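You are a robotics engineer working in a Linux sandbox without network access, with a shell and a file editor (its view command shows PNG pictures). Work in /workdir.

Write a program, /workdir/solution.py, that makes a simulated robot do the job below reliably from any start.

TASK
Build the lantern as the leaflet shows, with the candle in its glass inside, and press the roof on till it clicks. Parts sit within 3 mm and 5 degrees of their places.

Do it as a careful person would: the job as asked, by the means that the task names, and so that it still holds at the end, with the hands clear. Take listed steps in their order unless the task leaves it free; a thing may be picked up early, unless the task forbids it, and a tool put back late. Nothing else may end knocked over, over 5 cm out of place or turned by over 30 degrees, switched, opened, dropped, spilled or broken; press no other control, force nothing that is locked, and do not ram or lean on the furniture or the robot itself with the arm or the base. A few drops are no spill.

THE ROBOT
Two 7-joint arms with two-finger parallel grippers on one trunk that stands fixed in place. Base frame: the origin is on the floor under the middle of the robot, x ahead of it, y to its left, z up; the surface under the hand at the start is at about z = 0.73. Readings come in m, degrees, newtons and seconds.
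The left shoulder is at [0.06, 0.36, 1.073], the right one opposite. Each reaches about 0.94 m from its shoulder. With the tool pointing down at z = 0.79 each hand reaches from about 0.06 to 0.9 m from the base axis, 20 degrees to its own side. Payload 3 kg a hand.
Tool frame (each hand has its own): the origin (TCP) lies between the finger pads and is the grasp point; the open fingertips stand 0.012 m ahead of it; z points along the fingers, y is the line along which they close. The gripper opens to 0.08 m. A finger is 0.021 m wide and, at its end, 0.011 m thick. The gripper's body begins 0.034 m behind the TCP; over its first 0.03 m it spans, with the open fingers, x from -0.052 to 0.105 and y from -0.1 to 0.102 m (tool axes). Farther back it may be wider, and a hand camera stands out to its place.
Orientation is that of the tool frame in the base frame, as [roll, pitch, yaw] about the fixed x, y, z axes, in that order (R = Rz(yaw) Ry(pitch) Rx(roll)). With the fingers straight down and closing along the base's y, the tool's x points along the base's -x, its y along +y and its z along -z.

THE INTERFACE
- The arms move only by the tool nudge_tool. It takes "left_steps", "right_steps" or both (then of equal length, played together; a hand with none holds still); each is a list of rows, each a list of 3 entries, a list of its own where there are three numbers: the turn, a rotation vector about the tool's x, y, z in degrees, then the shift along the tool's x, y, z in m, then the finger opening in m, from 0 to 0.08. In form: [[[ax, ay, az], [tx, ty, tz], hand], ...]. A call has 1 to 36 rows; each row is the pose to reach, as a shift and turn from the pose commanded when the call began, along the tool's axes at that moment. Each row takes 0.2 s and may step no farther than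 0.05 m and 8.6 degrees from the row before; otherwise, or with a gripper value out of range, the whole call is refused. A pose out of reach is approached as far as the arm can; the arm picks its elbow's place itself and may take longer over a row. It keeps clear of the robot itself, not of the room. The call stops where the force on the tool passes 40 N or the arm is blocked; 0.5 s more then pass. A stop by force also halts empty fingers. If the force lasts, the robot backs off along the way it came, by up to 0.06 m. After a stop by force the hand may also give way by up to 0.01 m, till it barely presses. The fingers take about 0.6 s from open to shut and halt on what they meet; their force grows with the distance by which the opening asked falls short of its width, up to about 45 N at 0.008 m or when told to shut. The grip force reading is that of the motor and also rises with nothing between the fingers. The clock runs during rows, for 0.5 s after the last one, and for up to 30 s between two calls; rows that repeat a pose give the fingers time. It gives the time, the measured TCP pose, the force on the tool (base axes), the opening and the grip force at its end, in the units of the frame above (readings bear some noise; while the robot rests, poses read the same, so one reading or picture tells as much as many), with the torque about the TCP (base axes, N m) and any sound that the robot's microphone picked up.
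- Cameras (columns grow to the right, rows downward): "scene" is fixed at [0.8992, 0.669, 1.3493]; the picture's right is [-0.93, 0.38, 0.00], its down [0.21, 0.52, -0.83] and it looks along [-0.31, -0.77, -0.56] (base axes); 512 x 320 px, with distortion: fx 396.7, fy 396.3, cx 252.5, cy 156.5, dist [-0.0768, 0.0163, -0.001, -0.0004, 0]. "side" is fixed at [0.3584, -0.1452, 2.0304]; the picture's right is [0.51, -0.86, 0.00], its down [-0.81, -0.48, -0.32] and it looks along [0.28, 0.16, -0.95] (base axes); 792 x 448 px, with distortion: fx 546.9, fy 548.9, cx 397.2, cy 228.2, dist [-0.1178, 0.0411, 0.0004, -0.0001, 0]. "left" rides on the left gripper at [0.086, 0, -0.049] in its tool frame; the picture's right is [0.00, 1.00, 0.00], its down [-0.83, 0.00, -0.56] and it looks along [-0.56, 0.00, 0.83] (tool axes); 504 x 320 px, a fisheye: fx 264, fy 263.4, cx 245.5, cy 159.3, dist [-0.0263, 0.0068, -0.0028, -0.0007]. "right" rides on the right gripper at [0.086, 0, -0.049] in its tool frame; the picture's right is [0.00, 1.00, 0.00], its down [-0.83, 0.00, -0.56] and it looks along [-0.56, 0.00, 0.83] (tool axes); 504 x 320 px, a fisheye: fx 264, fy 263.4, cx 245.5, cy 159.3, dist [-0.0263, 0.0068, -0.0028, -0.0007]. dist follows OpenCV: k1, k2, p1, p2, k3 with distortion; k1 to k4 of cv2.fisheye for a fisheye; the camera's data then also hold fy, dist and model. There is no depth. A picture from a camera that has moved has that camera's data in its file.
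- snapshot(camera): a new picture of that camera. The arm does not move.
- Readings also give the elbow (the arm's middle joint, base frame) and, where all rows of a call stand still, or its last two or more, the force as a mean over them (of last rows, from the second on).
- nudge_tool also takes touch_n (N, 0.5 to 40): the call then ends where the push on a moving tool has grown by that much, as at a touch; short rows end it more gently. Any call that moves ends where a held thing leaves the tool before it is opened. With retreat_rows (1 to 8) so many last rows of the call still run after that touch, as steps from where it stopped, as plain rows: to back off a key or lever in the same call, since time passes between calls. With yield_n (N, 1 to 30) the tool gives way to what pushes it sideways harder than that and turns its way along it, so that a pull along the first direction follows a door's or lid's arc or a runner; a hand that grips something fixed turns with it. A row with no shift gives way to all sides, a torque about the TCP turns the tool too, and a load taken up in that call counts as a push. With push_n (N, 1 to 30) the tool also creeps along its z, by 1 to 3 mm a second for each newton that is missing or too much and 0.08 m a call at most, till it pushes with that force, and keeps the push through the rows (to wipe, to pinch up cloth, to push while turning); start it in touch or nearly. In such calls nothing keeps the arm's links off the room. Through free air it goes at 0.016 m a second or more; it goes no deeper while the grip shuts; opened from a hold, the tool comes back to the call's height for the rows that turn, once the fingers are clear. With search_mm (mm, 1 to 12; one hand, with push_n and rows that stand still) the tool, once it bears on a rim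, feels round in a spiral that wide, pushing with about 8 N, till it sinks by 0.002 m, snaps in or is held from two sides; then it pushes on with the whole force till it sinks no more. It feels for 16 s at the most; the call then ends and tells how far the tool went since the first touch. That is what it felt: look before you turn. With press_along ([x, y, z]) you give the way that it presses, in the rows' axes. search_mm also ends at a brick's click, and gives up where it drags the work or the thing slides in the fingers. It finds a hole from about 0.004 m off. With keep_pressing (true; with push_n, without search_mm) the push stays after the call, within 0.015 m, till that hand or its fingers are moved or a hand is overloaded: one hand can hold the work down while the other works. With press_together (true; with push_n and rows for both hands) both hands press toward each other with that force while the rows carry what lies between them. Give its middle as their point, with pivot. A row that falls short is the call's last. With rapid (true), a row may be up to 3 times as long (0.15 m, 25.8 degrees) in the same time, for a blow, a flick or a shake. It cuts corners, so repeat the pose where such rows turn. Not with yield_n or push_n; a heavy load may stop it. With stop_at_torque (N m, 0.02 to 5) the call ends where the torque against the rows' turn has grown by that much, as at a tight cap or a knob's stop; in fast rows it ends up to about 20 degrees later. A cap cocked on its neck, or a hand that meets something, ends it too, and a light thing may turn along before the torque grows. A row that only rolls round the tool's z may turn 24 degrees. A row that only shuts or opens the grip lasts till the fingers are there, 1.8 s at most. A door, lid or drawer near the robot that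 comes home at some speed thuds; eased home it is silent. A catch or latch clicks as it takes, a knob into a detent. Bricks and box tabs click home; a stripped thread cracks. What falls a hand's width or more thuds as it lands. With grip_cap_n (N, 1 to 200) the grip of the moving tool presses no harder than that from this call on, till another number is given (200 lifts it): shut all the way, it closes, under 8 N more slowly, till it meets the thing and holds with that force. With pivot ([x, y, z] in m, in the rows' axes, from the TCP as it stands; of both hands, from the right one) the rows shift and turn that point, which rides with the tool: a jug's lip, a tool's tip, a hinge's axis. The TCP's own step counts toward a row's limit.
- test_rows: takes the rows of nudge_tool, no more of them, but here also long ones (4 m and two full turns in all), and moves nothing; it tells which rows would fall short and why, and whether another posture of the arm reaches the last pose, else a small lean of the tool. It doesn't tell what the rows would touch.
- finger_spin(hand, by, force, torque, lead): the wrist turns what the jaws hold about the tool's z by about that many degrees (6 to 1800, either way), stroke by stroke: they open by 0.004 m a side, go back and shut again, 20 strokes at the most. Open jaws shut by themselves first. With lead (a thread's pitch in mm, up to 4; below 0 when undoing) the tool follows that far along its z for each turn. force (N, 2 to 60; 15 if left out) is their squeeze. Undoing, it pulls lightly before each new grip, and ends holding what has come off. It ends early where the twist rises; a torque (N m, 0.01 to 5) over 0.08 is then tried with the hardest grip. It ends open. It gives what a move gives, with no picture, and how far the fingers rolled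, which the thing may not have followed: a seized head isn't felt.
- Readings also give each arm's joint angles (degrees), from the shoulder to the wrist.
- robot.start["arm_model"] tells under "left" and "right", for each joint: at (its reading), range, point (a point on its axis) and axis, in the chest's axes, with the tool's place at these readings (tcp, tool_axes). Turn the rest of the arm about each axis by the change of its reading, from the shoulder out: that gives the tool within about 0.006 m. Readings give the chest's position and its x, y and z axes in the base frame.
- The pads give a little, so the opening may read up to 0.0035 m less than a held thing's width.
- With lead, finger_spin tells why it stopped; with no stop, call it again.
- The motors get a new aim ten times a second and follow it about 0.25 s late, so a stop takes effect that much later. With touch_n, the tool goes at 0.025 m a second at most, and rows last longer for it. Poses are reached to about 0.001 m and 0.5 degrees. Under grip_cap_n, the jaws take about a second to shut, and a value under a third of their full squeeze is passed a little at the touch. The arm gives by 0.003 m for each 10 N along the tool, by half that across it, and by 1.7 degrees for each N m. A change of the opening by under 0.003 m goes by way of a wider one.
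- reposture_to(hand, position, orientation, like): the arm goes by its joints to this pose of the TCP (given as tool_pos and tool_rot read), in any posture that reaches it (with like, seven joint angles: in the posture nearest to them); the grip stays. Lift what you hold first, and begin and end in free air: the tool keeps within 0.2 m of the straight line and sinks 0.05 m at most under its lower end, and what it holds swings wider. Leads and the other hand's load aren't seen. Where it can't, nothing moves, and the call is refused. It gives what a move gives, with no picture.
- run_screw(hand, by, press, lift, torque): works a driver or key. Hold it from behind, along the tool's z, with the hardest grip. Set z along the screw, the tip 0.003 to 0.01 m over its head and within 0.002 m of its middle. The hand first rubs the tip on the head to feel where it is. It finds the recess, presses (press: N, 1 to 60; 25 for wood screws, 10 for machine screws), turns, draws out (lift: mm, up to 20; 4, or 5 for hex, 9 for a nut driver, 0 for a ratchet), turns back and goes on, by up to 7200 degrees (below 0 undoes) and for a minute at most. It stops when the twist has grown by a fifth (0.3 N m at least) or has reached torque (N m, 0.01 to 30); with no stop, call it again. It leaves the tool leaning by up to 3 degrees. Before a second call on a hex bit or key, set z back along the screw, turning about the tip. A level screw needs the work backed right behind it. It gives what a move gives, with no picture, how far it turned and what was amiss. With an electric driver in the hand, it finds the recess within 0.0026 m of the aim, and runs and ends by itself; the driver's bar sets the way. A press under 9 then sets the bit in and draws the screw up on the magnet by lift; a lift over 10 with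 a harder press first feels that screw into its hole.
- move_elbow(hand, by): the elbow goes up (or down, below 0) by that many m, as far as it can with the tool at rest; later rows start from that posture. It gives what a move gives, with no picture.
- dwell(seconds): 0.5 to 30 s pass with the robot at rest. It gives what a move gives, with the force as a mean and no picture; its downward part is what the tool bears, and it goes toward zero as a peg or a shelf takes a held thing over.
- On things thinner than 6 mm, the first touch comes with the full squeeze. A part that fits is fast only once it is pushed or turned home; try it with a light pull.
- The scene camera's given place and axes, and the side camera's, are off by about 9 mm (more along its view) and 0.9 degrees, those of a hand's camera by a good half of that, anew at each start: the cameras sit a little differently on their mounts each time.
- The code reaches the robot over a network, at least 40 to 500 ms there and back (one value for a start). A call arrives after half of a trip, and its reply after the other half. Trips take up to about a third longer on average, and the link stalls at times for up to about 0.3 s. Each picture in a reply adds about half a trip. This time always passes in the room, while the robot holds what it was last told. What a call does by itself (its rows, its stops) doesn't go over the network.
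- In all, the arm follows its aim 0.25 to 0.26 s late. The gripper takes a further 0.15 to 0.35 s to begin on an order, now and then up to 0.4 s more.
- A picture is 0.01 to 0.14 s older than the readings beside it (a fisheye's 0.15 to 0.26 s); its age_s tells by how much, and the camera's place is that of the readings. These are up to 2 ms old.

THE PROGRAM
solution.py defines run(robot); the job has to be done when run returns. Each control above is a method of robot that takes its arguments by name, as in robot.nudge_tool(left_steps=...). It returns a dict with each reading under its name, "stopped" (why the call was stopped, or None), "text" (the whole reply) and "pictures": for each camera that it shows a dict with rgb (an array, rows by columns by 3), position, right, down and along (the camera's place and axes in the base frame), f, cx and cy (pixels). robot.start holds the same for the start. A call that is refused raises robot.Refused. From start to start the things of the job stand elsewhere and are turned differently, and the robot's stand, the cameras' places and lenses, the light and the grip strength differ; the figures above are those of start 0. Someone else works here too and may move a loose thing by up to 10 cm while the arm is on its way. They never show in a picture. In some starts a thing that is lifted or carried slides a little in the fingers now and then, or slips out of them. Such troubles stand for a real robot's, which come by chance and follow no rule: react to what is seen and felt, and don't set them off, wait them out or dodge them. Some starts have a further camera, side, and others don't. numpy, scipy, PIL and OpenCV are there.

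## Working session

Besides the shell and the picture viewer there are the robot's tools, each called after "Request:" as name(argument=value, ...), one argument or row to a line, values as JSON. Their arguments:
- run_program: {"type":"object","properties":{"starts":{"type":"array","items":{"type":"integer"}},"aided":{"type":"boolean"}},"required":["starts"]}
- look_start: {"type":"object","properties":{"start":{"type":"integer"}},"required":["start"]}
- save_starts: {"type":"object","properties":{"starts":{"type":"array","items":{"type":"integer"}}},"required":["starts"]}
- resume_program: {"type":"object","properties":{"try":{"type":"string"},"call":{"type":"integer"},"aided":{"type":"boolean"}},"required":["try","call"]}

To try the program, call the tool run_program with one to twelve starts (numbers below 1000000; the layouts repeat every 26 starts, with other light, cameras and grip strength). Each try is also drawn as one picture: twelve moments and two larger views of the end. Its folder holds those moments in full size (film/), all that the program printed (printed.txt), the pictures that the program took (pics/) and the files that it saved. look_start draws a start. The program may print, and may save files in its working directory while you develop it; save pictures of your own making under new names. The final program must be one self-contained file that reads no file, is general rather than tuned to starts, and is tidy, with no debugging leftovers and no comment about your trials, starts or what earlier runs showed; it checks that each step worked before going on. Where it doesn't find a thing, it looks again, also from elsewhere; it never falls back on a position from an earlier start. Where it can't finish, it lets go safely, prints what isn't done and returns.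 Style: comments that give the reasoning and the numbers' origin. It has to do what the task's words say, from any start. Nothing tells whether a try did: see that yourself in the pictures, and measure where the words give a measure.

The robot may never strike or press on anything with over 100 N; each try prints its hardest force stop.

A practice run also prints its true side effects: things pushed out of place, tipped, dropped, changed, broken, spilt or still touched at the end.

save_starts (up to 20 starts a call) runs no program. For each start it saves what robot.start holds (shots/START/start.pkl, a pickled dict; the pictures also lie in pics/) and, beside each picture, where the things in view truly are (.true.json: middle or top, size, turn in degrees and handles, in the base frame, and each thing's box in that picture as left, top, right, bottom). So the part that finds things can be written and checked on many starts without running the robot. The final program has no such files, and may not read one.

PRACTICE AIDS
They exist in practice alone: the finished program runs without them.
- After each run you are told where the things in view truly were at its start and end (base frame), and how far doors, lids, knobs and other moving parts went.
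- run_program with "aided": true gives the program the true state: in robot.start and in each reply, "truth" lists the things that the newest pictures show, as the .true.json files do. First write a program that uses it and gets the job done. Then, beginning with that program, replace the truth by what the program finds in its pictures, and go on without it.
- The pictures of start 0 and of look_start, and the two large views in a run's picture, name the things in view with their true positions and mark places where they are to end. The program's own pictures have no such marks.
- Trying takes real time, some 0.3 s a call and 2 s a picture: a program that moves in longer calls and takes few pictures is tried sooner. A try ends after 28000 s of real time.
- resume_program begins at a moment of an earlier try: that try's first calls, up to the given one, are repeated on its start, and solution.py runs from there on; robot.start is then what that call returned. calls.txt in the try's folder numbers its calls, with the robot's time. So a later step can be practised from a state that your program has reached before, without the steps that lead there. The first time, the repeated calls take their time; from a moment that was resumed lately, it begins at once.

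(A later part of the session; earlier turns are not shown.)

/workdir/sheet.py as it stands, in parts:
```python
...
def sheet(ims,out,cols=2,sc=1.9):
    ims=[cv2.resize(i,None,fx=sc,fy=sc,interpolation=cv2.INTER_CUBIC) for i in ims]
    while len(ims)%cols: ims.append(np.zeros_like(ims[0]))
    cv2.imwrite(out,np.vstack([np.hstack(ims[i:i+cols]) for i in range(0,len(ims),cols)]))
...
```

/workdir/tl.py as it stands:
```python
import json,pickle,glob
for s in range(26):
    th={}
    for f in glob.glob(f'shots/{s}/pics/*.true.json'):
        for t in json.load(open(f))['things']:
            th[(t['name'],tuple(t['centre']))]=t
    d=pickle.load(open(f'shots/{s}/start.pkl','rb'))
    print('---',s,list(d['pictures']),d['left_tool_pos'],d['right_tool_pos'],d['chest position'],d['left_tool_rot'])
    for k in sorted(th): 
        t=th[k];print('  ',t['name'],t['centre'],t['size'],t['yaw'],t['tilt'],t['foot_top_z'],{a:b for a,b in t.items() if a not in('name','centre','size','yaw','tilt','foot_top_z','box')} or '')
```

```bash
cd /workdir; ls; ls src runs; cat src/a_head.py src/c_arm.py
```

```text
base.py
ff.pkl
ff2.py
ff3.py
fitframe.py
geo.py
pics
plan_test.py
runs
sheet.py
shots
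solution.py
src
start0
tl.py
v
runs:
003_start0
004_start0
005_start0
006_start0
006_start2
007_start20
008_start20

src:
a_head.py
c_arm.py
d_plan.py
dbg.py
tmp_cl.py
import itertools
import math

import cv2
import numpy as np
from scipy.ndimage import map_coordinates
from scipy.spatial import ConvexHull
from scipy.spatial.transform import Rotation

UP = np.array([0.0, 0.0, 1.0])
MAT_Z = 0.739
SHOULDER = {"left": np.array([0.06, 0.36, 1.073]), "right": np.array([0.06, -0.36, 1.073])}
SIDE = {"left": 1.0, "right": -1.0}


def turn(axis, degrees):
    return Rotation.from_euler(axis, degrees, degrees=True).as_matrix()


def unit(v):
    return v / (np.linalg.norm(v, axis=-1, keepdims=True) + 1e-12)


def wrap(degrees, period=360.0):
    return (degrees + period / 2) % period - period / 2


class Pose:
    def __init__(self, p=(0.0, 0.0, 0.0), R=None):
        self.p = np.array(p, float)
        self.R = np.eye(3) if R is None else R

    def __matmul__(self, other):
        return Pose(self.p + self.R @ other.p, self.R @ other.R)

    def inverse(self):
        return Pose(-self.R.T @ self.p, self.R.T)

    def apply(self, points):
        return np.asarray(points) @ self.R.T + self.p

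    def local(self, points):
        return (np.asarray(points) - self.p) @ self.R

    def raised(self, dz):
        return Pose(self.p + dz * UP, self.R)

    def at_height(self, z):
        return self.raised(z - self.p[2])

    @property
    def yaw(self):
        return math.degrees(math.atan2(self.R[1, 0] - self.R[0, 1], self.R[0, 0] + self.R[1, 1]))

    @property
    def tilt(self):
        return math.degrees(math.acos(np.clip(self.R[2, 2], -1, 1)))


def hand_axes(yaw, lean=0.0):
    return turn("z", yaw) @ turn("y", -lean) @ np.diag([-1.0, 1.0, -1.0])


def hand_yaw(R):
    return math.degrees(math.atan2(-R[0, 1], R[1, 1]))
class Arm:
    def __init__(self, robot, side):
        self.robot, self.side = robot, side
        self.read(robot.start)
        self.aim = self.pose
        self.opening = min(self.width, 0.08)

    def read(self, reply):
        self.pose = Pose(reply[self.side + "_tool_pos"],
                         Rotation.from_euler("xyz", reply[self.side + "_tool_rot"], degrees=True).as_matrix())
        self.force = np.array(reply[self.side + "_contact_force"], float)
        self.width = float(reply[self.side + "_grip_width"])

    def rows(self, way, step, rest):
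        poses, last = [], self.aim
        for goal in way:
            yaw0, yaw1 = (wrap(hand_yaw(q.R) + 60 * SIDE[self.side]) - 60 * SIDE[self.side] for q in (last, goal))
            a, b = turn("z", -yaw0) @ last.R, turn("z", -yaw1) @ goal.R
            swing = Rotation.from_matrix(b @ a.T).as_rotvec()
            angle = math.hypot(yaw1 - yaw0, np.degrees(np.linalg.norm(swing)))
            n = max(1, math.ceil(np.linalg.norm(goal.p - last.p) / step), math.ceil(angle / 7.8))
            for t in np.arange(1, n + 1) / n:
                R = turn("z", yaw0 + t * (yaw1 - yaw0)) @ Rotation.from_rotvec(t * swing).as_matrix() @ a
                poses.append(Pose(last.p + t * (goal.p - last.p), R))
            last = goal
        return poses + [last] * rest

    def encode(self, poses):
        steps = [self.aim.inverse() @ q for q in poses]
        return [[Rotation.from_matrix(s.R).as_rotvec(degrees=True).tolist(), s.p.tolist(), float(self.opening)]
                for s in steps]

    def go(self, *way, opening=None, step=0.045, rest=0, **options):
        if opening is not None:
            self.opening = opening
        poses = self.rows(way or [self.aim], step, rest)
        for i in range(0, len(poses), 36):
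            part, first = poses[i:i + 36], self.aim
            reply = self.robot.nudge_tool(**{self.side + "_steps": self.encode(part)}, **options)
            self.read(reply)
            self.aim = part[-1]
            if reply["stopped"] or "out of reach" in reply["text"]:
                self.aim = self.pose
                if "on the row's line" in reply["text"]:
                    line = unit(part[-1].p - first.p)
                    self.aim = Pose(first.p + line * (line @ (self.pose.p - first.p)), part[-1].R)
            LOG(self, reply)
            if reply["stopped"]:
                break
        return reply

    def settle(self, goal, within=0.0005):
        reply = self.go(goal, rest=1)
        for _ in range(5):
            miss = goal.p - self.pose.p
            twist = Rotation.from_matrix(goal.R @ self.pose.R.T).as_rotvec()
            if reply["stopped"] or (np.linalg.norm(miss * [1, 1, 0.5]) < within and np.linalg.norm(twist) < 0.008):
                break
            reply = self.go(Pose(self.aim.p + 0.7 * miss, Rotation.from_rotvec(0.7 * twist).as_matrix() @ self.aim.R), rest=1)
        return reply
```

```bash
cd /workdir; cat src/d_plan.py src/dbg.py src/tmp_cl.py plan_test.py; cat geo.py fitframe.py ff3.py
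```

```text
def reach_margin(side, p, R):
    d = p - 0.207 * R[..., :, 2] - SHOULDER[side]
    along = np.sum(d * R[..., :, 2], -1)
    across = np.sqrt(np.maximum(np.sum(d * d, -1) - along ** 2, 0))
    return 0.7194 - np.hypot(across - 0.088, along)


def wrist_allows(side, p, R):
    heading = math.degrees(math.atan2(*(p - SHOULDER[side])[1::-1]))
    return abs(wrap(hand_yaw(R) - heading + 45 * SIDE[side])) < 150


def hand_capsules(opening):
    capsules = [((0, -0.06, -0.0745), (0, 0.06, -0.0745), 0.05),
                ((0.086, 0, -0.049), (0.03, 0, -0.08), 0.021),
                ((0, 0, -0.13), (0, 0, -0.28), 0.07)]
    for s in (-1, 1):
        capsules.append(((0, s * (opening / 2 + 0.004), 0.002), (0, s * (opening / 2 + 0.016), -0.034), 0.011))
    return [(np.array(a, float), np.array(b, float), r) for a, b, r in capsules]


def clearance(tool, opening, cloud):
    points = tool.local(cloud)
    least = 1.0
    for a, b, r in hand_capsules(opening):
        t = np.clip((points - a) @ (b - a) / ((b - a) @ (b - a)), 0, 1)
        least = min(least, np.sqrt(np.min(np.sum((points - a - t[:, None] * (b - a)) ** 2, 1))) - r)
    return least
import pickle
np.set_printoptions(suppress=True, linewidth=200)
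def LOG(arm, r):
    extra = [l for l in r['text'].split('\n') if not l.startswith(('left_', 'right_', 'chest', 't:', 'stops so far')) and 'allow a turn' not in l]
    print('   ', arm.side[0], r['t'], np.round(arm.pose.p*1e3, 1), 'e', np.round((arm.pose.p-arm.aim.p)*1000, 1), 'F', arm.force, 'w', arm.width, r[arm.side+'_grasp_force'], extra or '')

def cloud_of(t):
    n=t['name'].split()[-1]; c=np.array(t['centre']); P=[]
    if n=='frame':
        for sx,sy,a,b,z in itertools.product((-1,1),(-1,1),(.032,.046),(.032,.046),np.arange(.102,0,-.012)): P.append([sx*a,sy*b,z])
    if n=='pane':
        for x,z in itertools.product(np.linspace(-.0355,.0355,7),np.arange(.089,0,-.02)): P.append([x,0,z])
    if n=='roof':
        for a in np.radians(np.arange(0,360,45)):
            k=1/max(abs(np.cos(a)),abs(np.sin(a)))
            for r,z in((.01,.062),(.01,.048),(.03*k,.025),(.052*k,.008)): P.append([r*np.cos(a),r*np.sin(a),z])
    if n in('glass','candle'):
        for a in np.radians(np.arange(0,360,30)): P.append([t['size'][0]/2*np.cos(a),t['size'][0]/2*np.sin(a),t['size'][2]])
    if not P: return np.zeros((0,3))
    return Pose([c[0],c[1],MAT_Z],turn('z',t['yaw'])).apply(P)
def leaflet(F):
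    return np.array([[F[0]+.245+k*.12,F[1]+y,.73+k*.265] for k in np.linspace(0,1,10) for y in np.arange(-.3,.3,.03)])
def grasps(t,T,z,opening):
    F=[u for u in T if 'frame' in u['name']][0]['centre']
    cloud=np.vstack([cloud_of(u) for u in T if u is not t]+[leaflet(F)])
    p=np.r_[t['centre'][:2],z]; cloud=cloud[np.linalg.norm(cloud[:,:2]-p[:2],axis=1)<.22]
    cloud=np.vstack([cloud,[[0,0,0]]]); out=[]
    for side in SIDE:
        for yaw in range(-180,180,5):
            for lean in range(-25,41,5):
                R=hand_axes(yaw,lean)
                m=min(reach_margin(side,p,R),reach_margin(side,p+.1*UP,R))
                if m<.008 or not wrist_allows(side,p,R): continue
                c=clearance(Pose(p,R),opening,cloud)
                out.append((min(c,.012)*1e3+min(m,.03)*100-abs(lean)*.15-abs(yaw)*.01,side,yaw,lean,round(c*1e3,1),round(m*1e3)))
    return sorted(out,reverse=True)
exec(open('src/a_head.py').read()+open('src/d_plan.py').read())
import json,glob
def things(s):
    th={}
    for f in glob.glob(f'shots/{s}/pics/*.true.json'):
        for t in json.load(open(f))['things']: th[(t['name'],tuple(t['centre']))]=t
    return list(th.values())
CL='''
def cloud_of(t):
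    n=t['name'].split()[-1]; c=np.array(t['centre']); P=[]
    if n=='frame':
        for sx,sy,a,b,z in itertools.product((-1,1),(-1,1),(.032,.046),(.032,.046),np.arange(.102,0,-.012)): P.append([sx*a,sy*b,z])
    if n=='pane':
        for x,z in itertools.product(np.linspace(-.0355,.0355,7),np.arange(.089,0,-.02)): P.append([x,0,z])
    if n=='roof':
        for a in np.radians(np.arange(0,360,45)):
            k=1/max(abs(np.cos(a)),abs(np.sin(a)))
            for r,z in((.01,.062),(.01,.048),(.03*k,.025),(.052*k,.008)): P.append([r*np.cos(a),r*np.sin(a),z])
    if n in('glass','candle'):
        for a in np.radians(np.arange(0,360,30)): P.append([t['size'][0]/2*np.cos(a),t['size'][0]/2*np.sin(a),t['size'][2]])
    if not P: return np.zeros((0,3))
    return Pose([c[0],c[1],MAT_Z],turn('z',t['yaw'])).apply(P)
def leaflet(F):
    return np.array([[F[0]+.245+k*.12,F[1]+y,.73+k*.265] for k in np.linspace(0,1,10) for y in np.arange(-.3,.3,.03)])
def grasps(t,T,z,opening):
    F=[u for u in T if 'frame' in u['name']][0]['centre']
    cloud=np.vstack([cloud_of(u) for u in T if u is not t]+[leaflet(F)])
    p=np.r_[t['centre'][:2],z]; cloud=cloud[np.linalg.norm(cloud[:,:2]-p[:2],axis=1)<.22]
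    cloud=np.vstack([cloud,[[0,0,0]]]); out=[]
    for side in SIDE:
        for yaw in range(-180,180,5):
            for lean in range(-25,41,5):
                R=hand_axes(yaw,lean)
                m=min(reach_margin(side,p,R),reach_margin(side,p+.1*UP,R))
                if m<.008 or not wrist_allows(side,p,R): continue
                c=clearance(Pose(p,R),opening,cloud)
                out.append((min(c,.012)*1e3+min(m,.03)*100-abs(lean)*.15-abs(yaw)*.01,side,yaw,lean,round(c*1e3,1),round(m*1e3)))
    return sorted(out,reverse=True)
'''
exec(CL); open('src/tmp_cl.py','w').write(CL)
if __name__=='__main__':
  for s in range(26):
    T=things(s); line=f'{s:2d} '
    for n,z,o in(('glass',.786,.058),('candle',.794,.048),('roof',.795,.036)):
        t=[u for u in T if n in u['name']][0]; G=grasps(t,T,z,o)
        v=[g for g in G if g[3]==0]
        line+=f"{n[0]} {G[0][1][0]}{G[0][2:]} vert {(v[0][1][0],v[0][4]) if v else None}".replace('np.float64','').ljust(55)
    print(line)
import numpy as np, cv2, pickle
from scipy.spatial.transform import Rotation as Rot
from scipy.optimize import least_squares
from scipy.ndimage import map_coordinates
def cam(pic, m=np.zeros(6)):
    A=np.stack([pic['right'],pic['down'],pic['along']],1)
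    u,_,vt=np.linalg.svd(A); A=u@vt
    return np.array(pic['position'])+A@m[:3], A@Rot.from_rotvec(m[3:]).as_matrix()
def proj(pic,X,m=np.zeros(6)):
    c,A=cam(pic,m); P=(X-c)@A
    r=np.hypot(P[...,0],P[...,1])+1e-12; th=np.arctan2(r,P[...,2]); k=pic['dist']; t2=th*th
    d=th*(1+t2*(k[0]+t2*(k[1]+t2*(k[2]+t2*k[3]))))/r
    return np.stack([pic['cx']+pic['f']*d*P[...,0],pic['cy']+pic['fy']*d*P[...,1]],-1)
def rays(pic,uv,m=np.zeros(6)):
    c,A=cam(pic,m); x=(uv[...,0]-pic['cx'])/pic['f']; y=(uv[...,1]-pic['cy'])/pic['fy']
    d=np.hypot(x,y)+1e-12; th=d.copy(); k=pic['dist']
    for _ in range(8):
        t2=th*th; th=d/(1+t2*(k[0]+t2*(k[1]+t2*(k[2]+t2*k[3]))))
    s=np.sin(th)/d
    return c,np.stack([x*s,y*s,np.cos(th)],-1)@A.T
def rect(pic,o,ex,ey,n,step,m=np.zeros(6)):
    g=(np.arange(n)-n/2+.5)*step
    X=o+g[None,:,None]*ex+g[:,None,None]*ey
    uv=proj(pic,X,m).astype(np.float32)
    return cv2.remap(pic['rgb'][:,:,::-1].copy(),uv[...,0],uv[...,1],cv2.INTER_CUBIC)
from geo import *
import sys
def boxes(g):
    a,z0,zb,ri,ro,zt=g
    B=[([-a,-a,z0],[a,a,zb])]
    for sx in(-1,1):
        for sy in(-1,1):
            xs=sorted([sx*ri,sx*ro]);ys=sorted([sy*ri,sy*ro])
            B.append(([xs[0],ys[0],zb],[xs[1],ys[1],zt]))
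    return np.array(B)
def samples(g):
    B=boxes(g); P=[];T=[]
    for bi,(lo,hi) in enumerate(B):
        for ax in range(3):
            o=[i for i in range(3) if i!=ax]
            for s0 in(0,1):
                for s1 in(0,1):
                    if bi==0: ts=np.linspace(.05,.95,24) if ax<2 else []
                    elif ax==2: ts=np.linspace(.05,.88,14)
                    elif s1==1 and abs((lo,hi)[s0][o[0]])>0.04: ts=np.linspace(.25,.75,4)
                    else: ts=[]
                    for t in ts:
                        p=np.zeros(3);p[ax]=lo[ax]+t*(hi[ax]-lo[ax]);p[o[0]]=(lo,hi)[s0][o[0]];p[o[1]]=(lo,hi)[s1][o[1]]
                        P.append(p);T.append(np.eye(3)[ax])
    return np.array(P),np.array(T)
def hit(c,d,B):
    with np.errstate(divide='ignore',invalid='ignore'):
        t0=(B[None,:,0]-c)/d[:,None];t1=(B[None,:,1]-c)/d[:,None]
    return ((np.minimum(t0,t1).max(2)<np.maximum(t0,t1).min(2))&(np.maximum(t0,t1).min(2)>0)).any(1)
def lin(rgb): return (rgb/255.)**2.2
def measure(pic,m,g,C,w,gam):
    P,T=samples(g);X=P+C
    uv=proj(pic,X,m);t=proj(pic,X+T*1e-4,m)-uv;t/=np.linalg.norm(t,axis=1)[:,None];n=np.stack([t[:,1],-t[:,0]],1)
    B=boxes(g)+C
    H=[hit(*rays(pic,uv+k*n,m),B) for k in(-4,-.3,.3,4)]
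    ok=(H[0]==H[1])&(H[2]==H[3])&(H[1]!=H[2]); n=np.where(H[1][:,None],n,-n)
    ok&=(uv[:,0]>10)&(uv[:,0]<494)&(uv[:,1]>8)&(uv[:,1]<312)&(np.hypot(uv[:,0]-250,uv[:,1]-160)<255)
    ok&=~((uv[:,1]>232)&(abs(abs(uv[:,0]-246)-140)<50))
    G=(pic['rgb'][:,:,1]/255.)**gam
    s=np.arange(-w-2,w+2.01,.25)
    q=uv[:,None]+s[None,:,None]*n[:,None]
    pr=map_coordinates(G,[q[...,1],q[...,0]],order=3,mode='nearest')
    gr=pr[:,8:]-pr[:,:-8];ss=s[4:-4]
    k=np.clip(gr[:,1:-1].argmax(1)+1,1,len(ss)-2);i=np.arange(len(k))
    a,b,c=gr[i,k-1],gr[i,k],gr[i,k+1]
    off=ss[k]+.25*np.clip(.5*(a-c)/(a-2*b+c-1e-9),-1,1)
    ok&=(b>0.12)&(abs(off)<w)
    return np.nonzero(ok)[0],(uv+off[:,None]*n)[ok],n[ok]
def fit(V,gam,perview=False):
    g=np.array([.052,.739,.751,.032,.046,.841]);m=np.zeros(6);C=np.array([.68,-.02,0]);bias=0;dv=np.zeros((len(V),6))
    for w in(7,5,3,2,2):
        M=[measure(v[1],m+d,g,C,w,gam) for v,d in zip(V,dv)]
        def res(x):
            gg=g.copy();gg[[0,2,3,4]]=x[6:10];P,_=samples(gg);r=[]
            for j,(v,(i,uv,n)) in enumerate(zip(V,M)):
                d=np.r_[x[13+3*j:16+3*j],0,0,0] if perview else 0
                r.append(((proj(v[1],P[i]+C+[x[11],x[12],0],x[:6]+d)-uv)*n).sum(1)+x[10])
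            return np.concatenate(r+[x[13:]/0.001])
        x0=np.r_[m,g[[0,2,3,4]],bias,0,0,dv[:,:3].ravel() if perview else []]
        s=least_squares(res,x0,loss='cauchy',f_scale=max(.3,w/6),x_scale='jac');x=s.x
        m=x[:6];g[[0,2,3,4]]=x[6:10];bias=x[10];C=C+[x[11],x[12],0]
        if perview: dv[:,:3]=x[13:].reshape(-1,3)
    print('gam',gam,'m',np.round(m[:3]*1e3,2),np.round(np.degrees(m[3:]),2),'g',np.round(g*1e3,2),'bias',round(bias,2),'C',np.round(C*1e3,2),'mad',np.median(abs(s.fun)).round(3),len(s.fun))
    if perview: print(np.round(dv[:,:3]*1e3,2))
    return m,g,C,M,dv
if __name__=='__main__':
    log=pickle.load(open('/workdir/runs/004_start0/log.pkl','rb'))
    V=[l for l in log if l[0]=='frame']
    fit(V,1);fit(V,2.2);m,g,C,M,dv=fit(V,1,True);m,g,C,M,dv=fit(V,2.2,True)
    pickle.dump((m,g,C,dv),open('ff.pkl','wb'))
from fitframe import *
import copy
np.set_printoptions(suppress=True,linewidth=200)
MR=Rot.from_euler('xyz',[-34.2,0,90],degrees=True).as_matrix(); MP=np.array([.086,0,-.049])
def fromtool(v):
    p=dict(v[1]);A=v[3]@MR;p['position']=v[2]+v[3]@MP;p['right'],p['down'],p['along']=A.T;return (v[0],p)+tuple(v[2:])
g=np.array([.052,.739,.7505,.032,.046,.841]);P,_=samples(g)
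def gn(V,perview=0,gam=2.2,x0=None):
    n=len(V);x=np.zeros(11+6*n*perview)
    if x0 is not None: x[:11]=x0[:11]
    C0=np.array([.68,-.02,0])
    for w in((9,7,5,3,2,2,2) if x0 is None else (3,2,2,2)):
        def mm(x,j): return x[:6]+(x[11+6*j:17+6*j] if perview else 0)
        M=[measure(v[1],mm(x,j),g,C0+x[6:9],w,gam) for j,v in enumerate(V)]
        def rj(x,j):
            i,uv,nn=M[j];X=P[i]+x[9]*np.cross([0,0,1],P[i])
            return ((proj(V[j][1],X+C0+x[6:9],mm(x,j))-uv)*nn).sum(1)+x[10]
        for it in range(4):
            H=np.zeros((len(x),len(x)));b=np.zeros(len(x));rs=[]
            for j in range(n):
                r=rj(x,j);rs.append(r);J=np.zeros((len(r),len(x)))
                for k in range(11):
                    d=x.copy();d[k]+=1e-6;J[:,k]=(rj(d,j)-r)/1e-6
                if perview:J[:,11+6*j:17+6*j]=J[:,:6]
                W=1/(1+(r/max(.25,w/5))**2)/0.5**2
                H+=J.T@(J*W[:,None]);b+=J.T@(W*r)
            pr=np.r_[[.01]*3,[.02]*3,[.1]*3,.1,1,([.001]*3+[.003]*3)*n*perview]**-2.
            x-=np.linalg.solve(H+np.diag(pr),b+pr*x)
    r=np.concatenate(rs)
    print('m',np.round(x[:3]*1e3,2),np.round(np.degrees(x[3:6]),2),'C',np.round(x[6:9]*1e3,2),'yaw',np.degrees(x[9]).round(2),'bias',x[10].round(2),'mad',np.median(abs(r)).round(3),len(r))
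    if perview:
        for j,v in enumerate(V):
            c,A=cam(v[1],mm(x,j));c0,A0=cam(v[1],x[:6])
            Rr=A@A0.T; tcp=c+Rr@(v[2]-c0)
            print('   tcp shift',np.round((tcp-v[2])*1e3,2),'rot',np.round(np.degrees(Rot.from_matrix(Rr).as_rotvec()),2),np.median(abs(rs[j])).round(3))
    return x
if __name__=='__main__':
  for s in(0,2):
    log=pickle.load(open(f'/workdir/runs/006_start{s}/log.pkl','rb'))
    for n in('frameright','frameleft'):
        V=[l for l in log if l[0]==n]; print(s,n)
        x=gn(V); y=gn([fromtool(v) for v in V])
        if s==2: gn(V,1,x0=x); gn([fromtool(v) for v in V],1,x0=y)
```

```bash
cd /workdir; cat solution.py; ls runs/008_start20 runs/007_start20; cat runs/008_start20/printed.txt | head -80; cat sheet.py; python tl.py | head -40
```

```text
import numpy as np, cv2, pickle, math
from scipy.spatial.transform import Rotation as Rot

np.set_printoptions(suppress=True)
DOWN = np.diag([-1.0, 1.0, -1.0])
def Rz(d): return Rot.from_euler('z', d, degrees=True).as_matrix()
def Ry(d): return Rot.from_euler('y', d, degrees=True).as_matrix()
def Rx(d): return Rot.from_euler('x', d, degrees=True).as_matrix()
def down(yaw=0, lean=0):
    return Rz(yaw) @ Ry(-lean) @ DOWN

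class Arm:
    def __init__(s, robot, side):
        s.robot, s.side = robot, side
        s.read(robot.start); s.p, s.R = s.mp.copy(), s.mR.copy(); s.open = s.width if s.width < 0.079 else 0.08
    def read(s, r):
        s.r = r
        s.mp = np.array(r[s.side+'_tool_pos'], float)
        s.mR = Rot.from_euler('xyz', r[s.side+'_tool_rot'], degrees=True).as_matrix()
        s.F = np.array(r[s.side+'_contact_force'], float)
        s.width = r[s.side+'_grip_width']
    def rows(s, way, step=0.04, turn=7.5):
        out = []; p0, R0, o0 = s.p, s.R, s.open
        for p, R, o in way:
            p = p0 if p is None else np.array(p, float); R = R0 if R is None else R; o = o0 if o is None else o
            rv = Rot.from_matrix(R0.T @ R).as_rotvec()
            n = max(1, int(math.ceil(max(np.linalg.norm(p-p0)/step, np.degrees(np.linalg.norm(rv))/turn))))
            for i in range(1, n+1):
                out.append((p0+(p-p0)*i/n, R0 @ Rot.from_rotvec(rv*i/n).as_matrix(), o))
            p0, R0, o0 = p, R, o
        return out
    def rel(s, ch):
        return [[[float(v) for v in np.degrees(Rot.from_matrix(s.R.T @ R).as_rotvec())], [float(v) for v in s.R.T @ (p-s.p)], float(o)] for p, R, o in ch]
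    def go(s, p=None, R=None, o=None, way=None, step=0.04, turn=7.5, hold=0, **kw):
        rows = s.rows(way or [(p, R, o)], step, turn)
        rows += [rows[-1]]*hold
        while rows:
            ch, rows = rows[:36], rows[36:]
            r = s.robot.nudge_tool(**{s.side+'_steps': s.rel(ch)}, **kw)
            s.read(r)
            s.p, s.R, s.open = ch[-1]
            if r['stopped'] or np.linalg.norm(s.mp-s.p) > 0.006:
                s.p, s.R = s.mp.copy(), s.mR.copy()
                break
        print(s.side[0], r['t'], 'at', np.round(s.mp*1e3, 1), 'err', np.round((s.mp-s.p)*1000, 1), 'F', s.F, 'T', r[s.side+'_torque'], 'w', s.width, 'gf', r[s.side+'_grasp_force'], r['stopped'] or '', [l for l in r['text'].split('\n') if not l.startswith(('left_', 'right_', 'chest', 't:')) and 'allow a turn' not in l] or '')
        return r
    def settle(s, p, R=None):
        p = np.array(p); s.go(p, R, hold=2)
        for i in range(4):
            e = p-s.mp
            if np.linalg.norm(e[:2]) < 0.0005: break
            s.go(s.p+0.7*e, hold=1)
    def snap(s):
        r = s.robot.snapshot(camera=s.side)
        return r['pictures'][s.side]

def truth(robot):
    return robot.start['truth']

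def run(robot):
    import io, contextlib
    R = Arm(robot, 'right'); L = Arm(robot, 'left')
    F = np.array([0.68, -0.02])
    L.go([0.5, 0.45, 1.1])
    R.go([0.68, -0.02, 0.9], down(0), 0.0)
    out = []
    for dx, dy, yaw in [(0, 0, 0), (0.004, 0, 0), (-0.004, 0, 0), (0, 0, 90), (-0.065, 0, 0), (-0.072, 0, 0), (-0.076, 0, 0), (-0.082, 0, 0), (-0.092, 0, 0), (-0.088, -0.015, 0), (0.065, 0, 0), (0.072, 0, 0), (0.076, 0, 0), (0.082, 0, 0), (0.092, 0, 0)]:
        with contextlib.redirect_stdout(io.StringIO()):
            R.go(R.p*[1, 1, 0]+[0, 0, 0.86])
            R.go([F[0]+dx, F[1]+dy, 0.86], down(yaw))
            R.go([F[0]+dx, F[1]+dy, 0.813], hold=1)
            r = R.go(R.p*[1, 1, 0]+[0, 0, 0.775], step=0.004, touch_n=4)
            st = bool(r['stopped'])
            if st: r = R.go(R.p-[0, 0, 0.004], hold=4)
        print(dx, dy, yaw, 'touched' if st else 'free', np.round((R.mp-[*F, 0])*1e3, 1), R.F, r['right_torque'])
    R.go(R.p*[1, 1, 0]+[0, 0, 0.86])
    R.go([F[0], F[1], 0.86], down(0))
    R.go([F[0], F[1]-0.039, 0.83], down(0))
    R.go([F[0]+0.03, F[1]-0.039, 0.83], step=0.003, touch_n=6)
    R.go(R.p+[0.003, 0, 0], hold=4)
    R.go(R.p-[0.01, 0, 0], hold=4)
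    R.go(R.p*[1, 1, 0]+[0, 0, 0.9])
runs/007_start20:
calls.txt
film
film.png
log.pkl
pics
printed.txt
solution.py

runs/008_start20:
calls.txt
film
film.png
pics
printed.txt
solution.py
l 1.8 at [ 500.3  449.5 1103.6] err [ 0.3 -0.5  3.6] F [ 1.3 -0.9 -0.2] T [0.03, -0.03, 0.03] w 0.0799 gf 0.0  
r 4.3 at [681.3 -21.7 899.9] err [ 1.3 -1.7 -0.1] F [-0.1  0.4  0.9] T [-0.01, -0.01, 0.03] w 0.0001 gf 14.0  
0 0 0 touched [  1.3   0.4 806.8] [-1.3 -1.2  6. ] [0.28, -0.22, 0.03]
0.004 0 0 touched [  3.2   0.8 807.6] [-0.9 -0.3  4.1] [0.2, -0.16, 0.06]
-0.004 0 0 touched [ -2.5   1.  806.9] [0.  0.8 6.1] [-0.09, 0.21, -0.06]
0 0 90 touched [ -0.2  -0.4 805.8] [-0.5 -0.5  3.8] [0.07, 0.16, 0.06]
-0.065 0 0 touched [-63.5   1.  812.7] [-2.5  0.9  7.7] [0.33, -0.17, 0.12]
-0.072 0 0 touched [-71.5  -1.  809.8] [-0.7  0.6  6. ] [0.21, -0.15, 0.03]
-0.076 0 0 touched [-76.3   1.5 806.5] [-2.3  1.6  6.7] [0.11, -0.23, -0.01]
-0.082 0 0 touched [-82.9   1.2 800.3] [-1.7  0.3  5.4] [0.21, -0.26, 0.03]
-0.092 0 0 touched [-91.6  -0.5 788.1] [-2.4 -0.1  2.5] [0.14, -0.19, 0.08]
-0.088 -0.015 0 touched [-86.5 -13.5 799.1] [-2.6 -1.1  4.6] [0.29, -0.29, 0.08]
0.065 0 0 touched [ 64.   -0.5 812.6] [ 0.6 -1.8  5.4] [0.28, 0.13, -0.07]
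0.072 0 0 touched [ 72.4   2.8 807.8] [0.1 0.4 3.4] [0.16, 0.1, -0.03]
0.076 0 0 touched [ 76.3   0.  805.6] [1.2 0.  3.5] [0.15, 0.17, -0.11]
0.082 0 0 touched [ 81.4  -0.1 801.1] [3.  0.1 4.9] [0.22, 0.27, -0.15]
0.092 0 0 touched [ 92.3   0.6 782.6] [ 1.1 -0.1  1.3] [0.04, 0.16, -0.07]
r 109.4 at [770.8 -19.5 861.3] err [-1.4  0.1  1.3] F [ 0.1  0.7 -1.5] T [0.02, -0.03, 0.01] w 0.0001 gf 15.0  
r 110.9 at [679.9 -19.4 864.8] err [-0.1  0.6  4.8] F [0.3 0.7 0.3] T [-0.01, -0.01, 0.0] w 0.0001 gf 14.8  
r 112.0 at [678.6 -57.7 831.6] err [-1.4  1.3  1.6] F [-0.2  0.7  0. ] T [-0.02, 0.0, 0.04] w 0.0001 gf 14.8  
r 114.9 at [707.1 -59.7 831.7] err [-2.9 -0.7  1.7] F [-1.6  1.3  1.1] T [0.05, -0.02, 0.02] w 0.0001 gf 13.9  
r 116.5 at [709.5 -59.5 831.9] err [-3.5 -0.5  1.9] F [-2.2  1.1  1.7] T [0.0, 0.0, 0.01] w 0.0001 gf 14.9  
r 118.2 at [700.3 -59.2 830.4] err [-2.7 -0.2  0.4] F [ 0.9  0.  -0.5] T [0.02, -0.01, 0.04] w 0.0001 gf 14.3  
r 119.3 at [702.3 -60.7 900.1] err [-0.7 -1.7  0.1] F [ 0.3  0.9 -0.4] T [-0.01, -0.01, -0.04] w 0.0001 gf 14.4  
import sys,pickle,cv2,numpy as np
def sheet(ims,out,cols=2,sc=1.9):
    ims=[cv2.resize(i,None,fx=sc,fy=sc,interpolation=cv2.INTER_CUBIC) for i in ims]
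    while len(ims)%cols: ims.append(np.zeros_like(ims[0]))
    cv2.imwrite(out,np.vstack([np.hstack(ims[i:i+cols]) for i in range(0,len(ims),cols)]))
if __name__=='__main__':
    log=pickle.load(open(sys.argv[1],'rb'))
    for n in sorted(set(l[0] for l in log)):
        ims=[l[1]['rgb'][:,:,::-1].copy() for l in log if l[0]==n]
        if n=='leaf': ims=[i[::-1,::-1].copy() for i in ims]
        for k in range(0,len(ims),4): sheet(ims[k:k+4],f'v/{n}{k//4}.png')
--- 0 ['scene', 'right', 'left', 'side'] [0.6253, 0.2918, 1.1013] [0.6085, -0.1893, 1.0722] [-0.0001, -0.0, 1.073] [-180.0, 0.0, -180.0]
   amber votive glass [0.796, 0.071, 0.759] [0.044, 0.044, 0.04] -148.0 0 [0.739, 0.779] 
   lantern board [0.735, -0.02, 0.743] [0.7, 0.31, 0.027] -90.0 0 [0.73, 0.757] 
   lantern frame [0.68, -0.02, 0.79] [0.104, 0.104, 0.102] -90.0 0 [0.739, 0.841] 
   lantern pane [0.715, 0.117, 0.783] [0.071, 0.003, 0.089] 0.0 2 [0.739, 0.828] 
   lantern pane [0.715, 0.167, 0.783] [0.071, 0.003, 0.089] 0.0 2 [0.739, 0.828] 
   lantern pane [0.715, 0.217, 0.783] [0.071, 0.003, 0.089] 0.0 2 [0.739, 0.828] 
   lantern pane [0.715, 0.267, 0.783] [0.071, 0.003, 0.089] 0.0 2 [0.739, 0.828] 
   lantern roof [0.827, -0.123, 0.77] [0.104, 0.104, 0.062] -173.0 0 [0.739, 0.801] 
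   striped votive candle [0.611, -0.236, 0.77] [0.034, 0.034, 0.061] 78.0 0 [0.739, 0.8] 
--- 1 ['scene', 'right', 'left', 'side'] [0.5396, 0.2998, 1.0729] [0.6179, -0.1592, 1.0853] [0.0, -0.0001, 1.073] [-180.0, 0.0, -180.0]
   amber votive glass [0.7, -0.199, 0.759] [0.044, 0.044, 0.04] 40.0 0 [0.739, 0.779] 
   lantern board [0.785, 0.03, 0.743] [0.7, 0.31, 0.027] -90.0 0 [0.73, 0.757] 
   lantern frame [0.73, 0.03, 0.79] [0.104, 0.104, 0.102] -90.0 0 [0.739, 0.841] 
   lantern pane [0.765, 0.167, 0.783] [0.071, 0.003, 0.089] 0.0 2 [0.739, 0.828] 
   lantern pane [0.765, 0.217, 0.783] [0.071, 0.003, 0.089] 0.0 2 [0.739, 0.828] 
   lantern pane [0.765, 0.267, 0.783] [0.071, 0.003, 0.089] 0.0 2 [0.739, 0.828] 
   lantern pane [0.765, 0.317, 0.783] [0.071, 0.003, 0.089] 0.0 2 [0.739, 0.828] 
   lantern roof [0.819, -0.21, 0.77] [0.104, 0.104, 0.062] 136.0 0 [0.739, 0.801] 
   striped votive candle [0.832, 0.007, 0.77] [0.034, 0.034, 0.061] -44.0 0 [0.739, 0.8] 
--- 2 ['scene', 'right', 'left', 'side'] [0.6311, 0.2558, 1.0276] [0.515, -0.1817, 0.9952] [0.0, 0.0001, 1.0729] [-180.0, 0.0, -180.0]
   amber votive glass [0.809, -0.023, 0.759] [0.044, 0.044, 0.04] 24.0 0 [0.739, 0.779] 
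   lantern board [0.735, -0.02, 0.743] [0.7, 0.31, 0.027] -90.0 0 [0.73, 0.757] 
   lantern frame [0.68, -0.02, 0.79] [0.104, 0.104, 0.102] -90.0 0 [0.739, 0.841] 
   lantern pane [0.715, 0.117, 0.783] [0.071, 0.003, 0.089] 0.0 2 [0.739, 0.828] 
   lantern pane [0.715, 0.167, 0.783] [0.071, 0.003, 0.089] 0.0 2 [0.739, 0.828] 
   lantern pane [0.715, 0.217, 0.783] [0.071, 0.003, 0.089] 0.0 2 [0.739, 0.828] 
   lantern pane [0.715, 0.267, 0.783] [0.071, 0.003, 0.089] 0.0 2 [0.739, 0.828] 
   lantern roof [0.789, -0.224, 0.77] [0.104, 0.104, 0.062] -144.0 0 [0.739, 0.801] 
   striped votive candle [0.642, -0.151, 0.77] [0.034, 0.034, 0.061] -64.0 0 [0.739, 0.8] 
--- 3 ['scene', 'right', 'left', 'side'] [0.5121, 0.1851, 1.0203] [0.6109, -0.2003, 1.0761] [0.0001, 0.0001, 1.0731] [-180.0, 0.0, -180.0]
   amber votive glass [0.592, -0.158, 0.759] [0.044, 0.044, 0.04] -54.0 0 [0.739, 0.779] 
   lantern board [0.735, -0.02, 0.743] [0.7, 0.31, 0.027] -90.0 0 [0.73, 0.757] 
   lantern frame [0.68, -0.02, 0.79] [0.104, 0.104, 0.102] -90.0 0 [0.739, 0.841] 
   lantern pane [0.715, 0.117, 0.783] [0.071, 0.003, 0.089] 0.0 2 [0.739, 0.828] 
   lantern pane [0.715, 0.167, 0.783] [0.071, 0.003, 0.089] 0.0 2 [0.739, 0.828] 
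   lantern pane [0.715, 0.217, 0.783] [0.071, 0.003, 0.089] 0.0 2 [0.739, 0.828] 
   lantern pane [0.715, 0.267, 0.783] [0.071, 0.003, 0.089] 0.0 2 [0.739, 0.828] 
   lantern roof [0.728, -0.258, 0.77] [0.104, 0.104, 0.062] -112.0 0 [0.739, 0.801] 
   striped votive candle [0.794, -0.093, 0.77] [0.034, 0.034, 0.061] 70.0 0 [0.739, 0.8] Traceback (most recent call last):
  File "/workdir/tl.py", line 10, in <module>
    t=th[k];print('  ',t['name'],t['centre'],t['size'],t['yaw'],t['tilt'],t['foot_top_z'],{a:b for a,b in t.items() if a not in('name','centre','size','yaw','tilt','foot_top_z','box')} or '')
            ~~~~~^^^^^^^^^^^^^^^^^^^^^^^^^^^^^^^^^^^^^^^^^^^^^^^^^^^^^^^^^^^^^^^^^^^^^^^^^^^^^^^^^^^^^^^^^^^^^^^^^^^^^^^^^^^^^^^^^^^^^^^^^^^^^^^^^^^^^^^^^^^^^^^^^^^^^^^^^^^^^^^^^^^^^^^^^^^^^^
BrokenPipeError: [Errno 32] Broken pipe
```

View /workdir/start0/pics/000_scene.png

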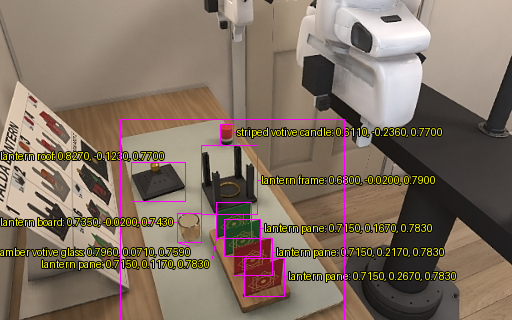

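```bash
cd /workdir; cat runs/007_start20/solution.py | sed -n 55,200p; python -c "
import pickle,cv2,numpy as np
from sheet import sheet
log=pickle.load(open('runs/007_start20/log.pkl','rb'))
print([(i,l[0]) for i,l in enumerate(log)])
ims=[]
for l in log:
    im=l[1]['rgb'][:,:,::-1].copy(); cv2.putText(im,l[0],(5,20),0,.6,(0,255,255),1); ims.append(im)
for k in range(0,len(ims),12): sheet(ims[k:k+12],f'v/r7_{k//12}.png',3,1.2)
"
```

```text
        return r['pictures'][s.side]

def truth(robot):
    return robot.start['truth']

def run(robot):
    R = Arm(robot, 'right'); L = Arm(robot, 'left')
    log = []
    def shot(a, name):
        r = robot.snapshot(camera=a.side)
        log.append((name, r['pictures'][a.side], a.mp.copy(), a.mR.copy(), a.width))
        pickle.dump(log, open('log.pkl', 'wb'))
    T = {t['name'].split()[-1]: t for t in robot.start['truth']}
    F = np.array(T['frame']['centre'][:2])
    L.go([0.5, 0.45, 1.1])
    def P(xy, z): return np.r_[xy[:2], z]
    for name, zg, w in (('glass', 0.772, 0.044), ('candle', 0.789, 0.034)):
        print('==', name)
        g = np.array(T[name]['centre'])
        R.go(P(g, 0.9), down(0), w+0.02); R.settle(P(g, 0.83)); shot(R, name)
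        R.go(P(g, zg), step=0.015, hold=1)
        R.go(o=0.0, grip_cap_n=20, hold=3); shot(R, name)
        R.go(P(g, zg+0.11), hold=2); shot(R, name)
        R.settle(P(F, zg+0.11)); shot(R, name)
        R.settle(P(F, zg+(0.025 if name == 'glass' else 0.06))); shot(R, name)
        R.go(R.p*[1, 1, 0]+[0, 0, zg+0.005], step=0.003, touch_n=3)
        R.go(hold=3); shot(R, name)
        R.go(o=w+0.012, hold=2)
        R.go(P(F, 0.9), hold=2); shot(R, name)
    R.go([0.55, -0.3, 1.0])
    for k, (slot, off, yaw) in enumerate([(3, (0.039, 0), -90), (2, (-0.039, 0), -90), (1, (0, -0.039), 0), (0, (0, 0.039), 0)]):
        print('== pane', k)
        g = F+[0.035, 0.1365+0.05*slot]
        L.go(P(g, 0.9), down(0), 0.03); L.settle(P(g, 0.855))
        L.go(P(g, 0.818), step=0.015, hold=1); L.settle(P(g, 0.818))
        if k == 0: shot(L, 'pane')
        L.go(o=0.0, grip_cap_n=200, hold=3)
        if k == 0: shot(L, 'pane')
        L.go(P(g, 0.85), step=0.01); L.go(P(g, 0.935), hold=2)
        if k == 0: shot(L, 'pane')
        t = F+off
        L.go(P(t, 0.935), down(yaw)); L.settle(P(t, 0.925)); shot(L, 'pane')
        L.go(L.p*[1, 1, 0]+[0, 0, 0.905], step=0.003, touch_n=4)
        L.go(hold=3)
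        L.go(L.p*[1, 1, 0]+[0, 0, 0.824], step=0.005, touch_n=6)
        L.go(hold=3)
        L.go(o=0.015, hold=2)
        L.go(P(t, 0.9), hold=2); shot(L, 'pane')
    L.go([0.55, 0.3, 1.0], down(0))
    print('== roof')
    g = np.array(T['roof']['centre']); yaw = (T['roof']['yaw']+45) % 90-45
    R.go(P(g, 0.9), down(yaw), 0.04); R.settle(P(g, 0.83)); shot(R, 'roof')
    R.go(P(g, 0.795), step=0.015, hold=1); R.settle(P(g, 0.795))
    R.go(o=0.0, grip_cap_n=200, hold=3); shot(R, 'roof')
    R.go(P(g, 0.92), hold=2); shot(R, 'roof')
    R.go(P(F, 0.92), down(0)); R.settle(P(F, 0.905)); shot(R, 'roof')
    R.go(R.p*[1, 1, 0]+[0, 0, 0.88], step=0.002, touch_n=3)
    R.go(hold=3); shot(R, 'roof')
    for i in range(12):
        r = R.go(R.p-[0, 0, 0.001], hold=3)
        if R.F[2] > 28 or 'click' in r['text']: break
    shot(R, 'roof')
    R.go(o=0.04, hold=2)
    R.go(P(F, 0.96), hold=2); shot(R, 'roof')
    R.go([0.55, -0.2, 0.95], down(20, 20), hold=2); shot(R, 'roof')
[(0, 'glass'), (1, 'glass'), (2, 'glass'), (3, 'glass'), (4, 'glass'), (5, 'glass'), (6, 'glass'), (7, 'candle'), (8, 'candle'), (9, 'candle'), (10, 'candle'), (11, 'candle'), (12, 'candle'), (13, 'candle'), (14, 'pane'), (15, 'pane'), (16, 'pane'), (17, 'pane'), (18, 'pane'), (19, 'pane'), (20, 'pane'), (21, 'pane'), (22, 'pane'), (23, 'pane'), (24, 'pane'), (25, 'roof'), (26, 'roof'), (27, 'roof'), (28, 'roof'), (29, 'roof'), (30, 'roof'), (31, 'roof'), (32, 'roof')]
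```

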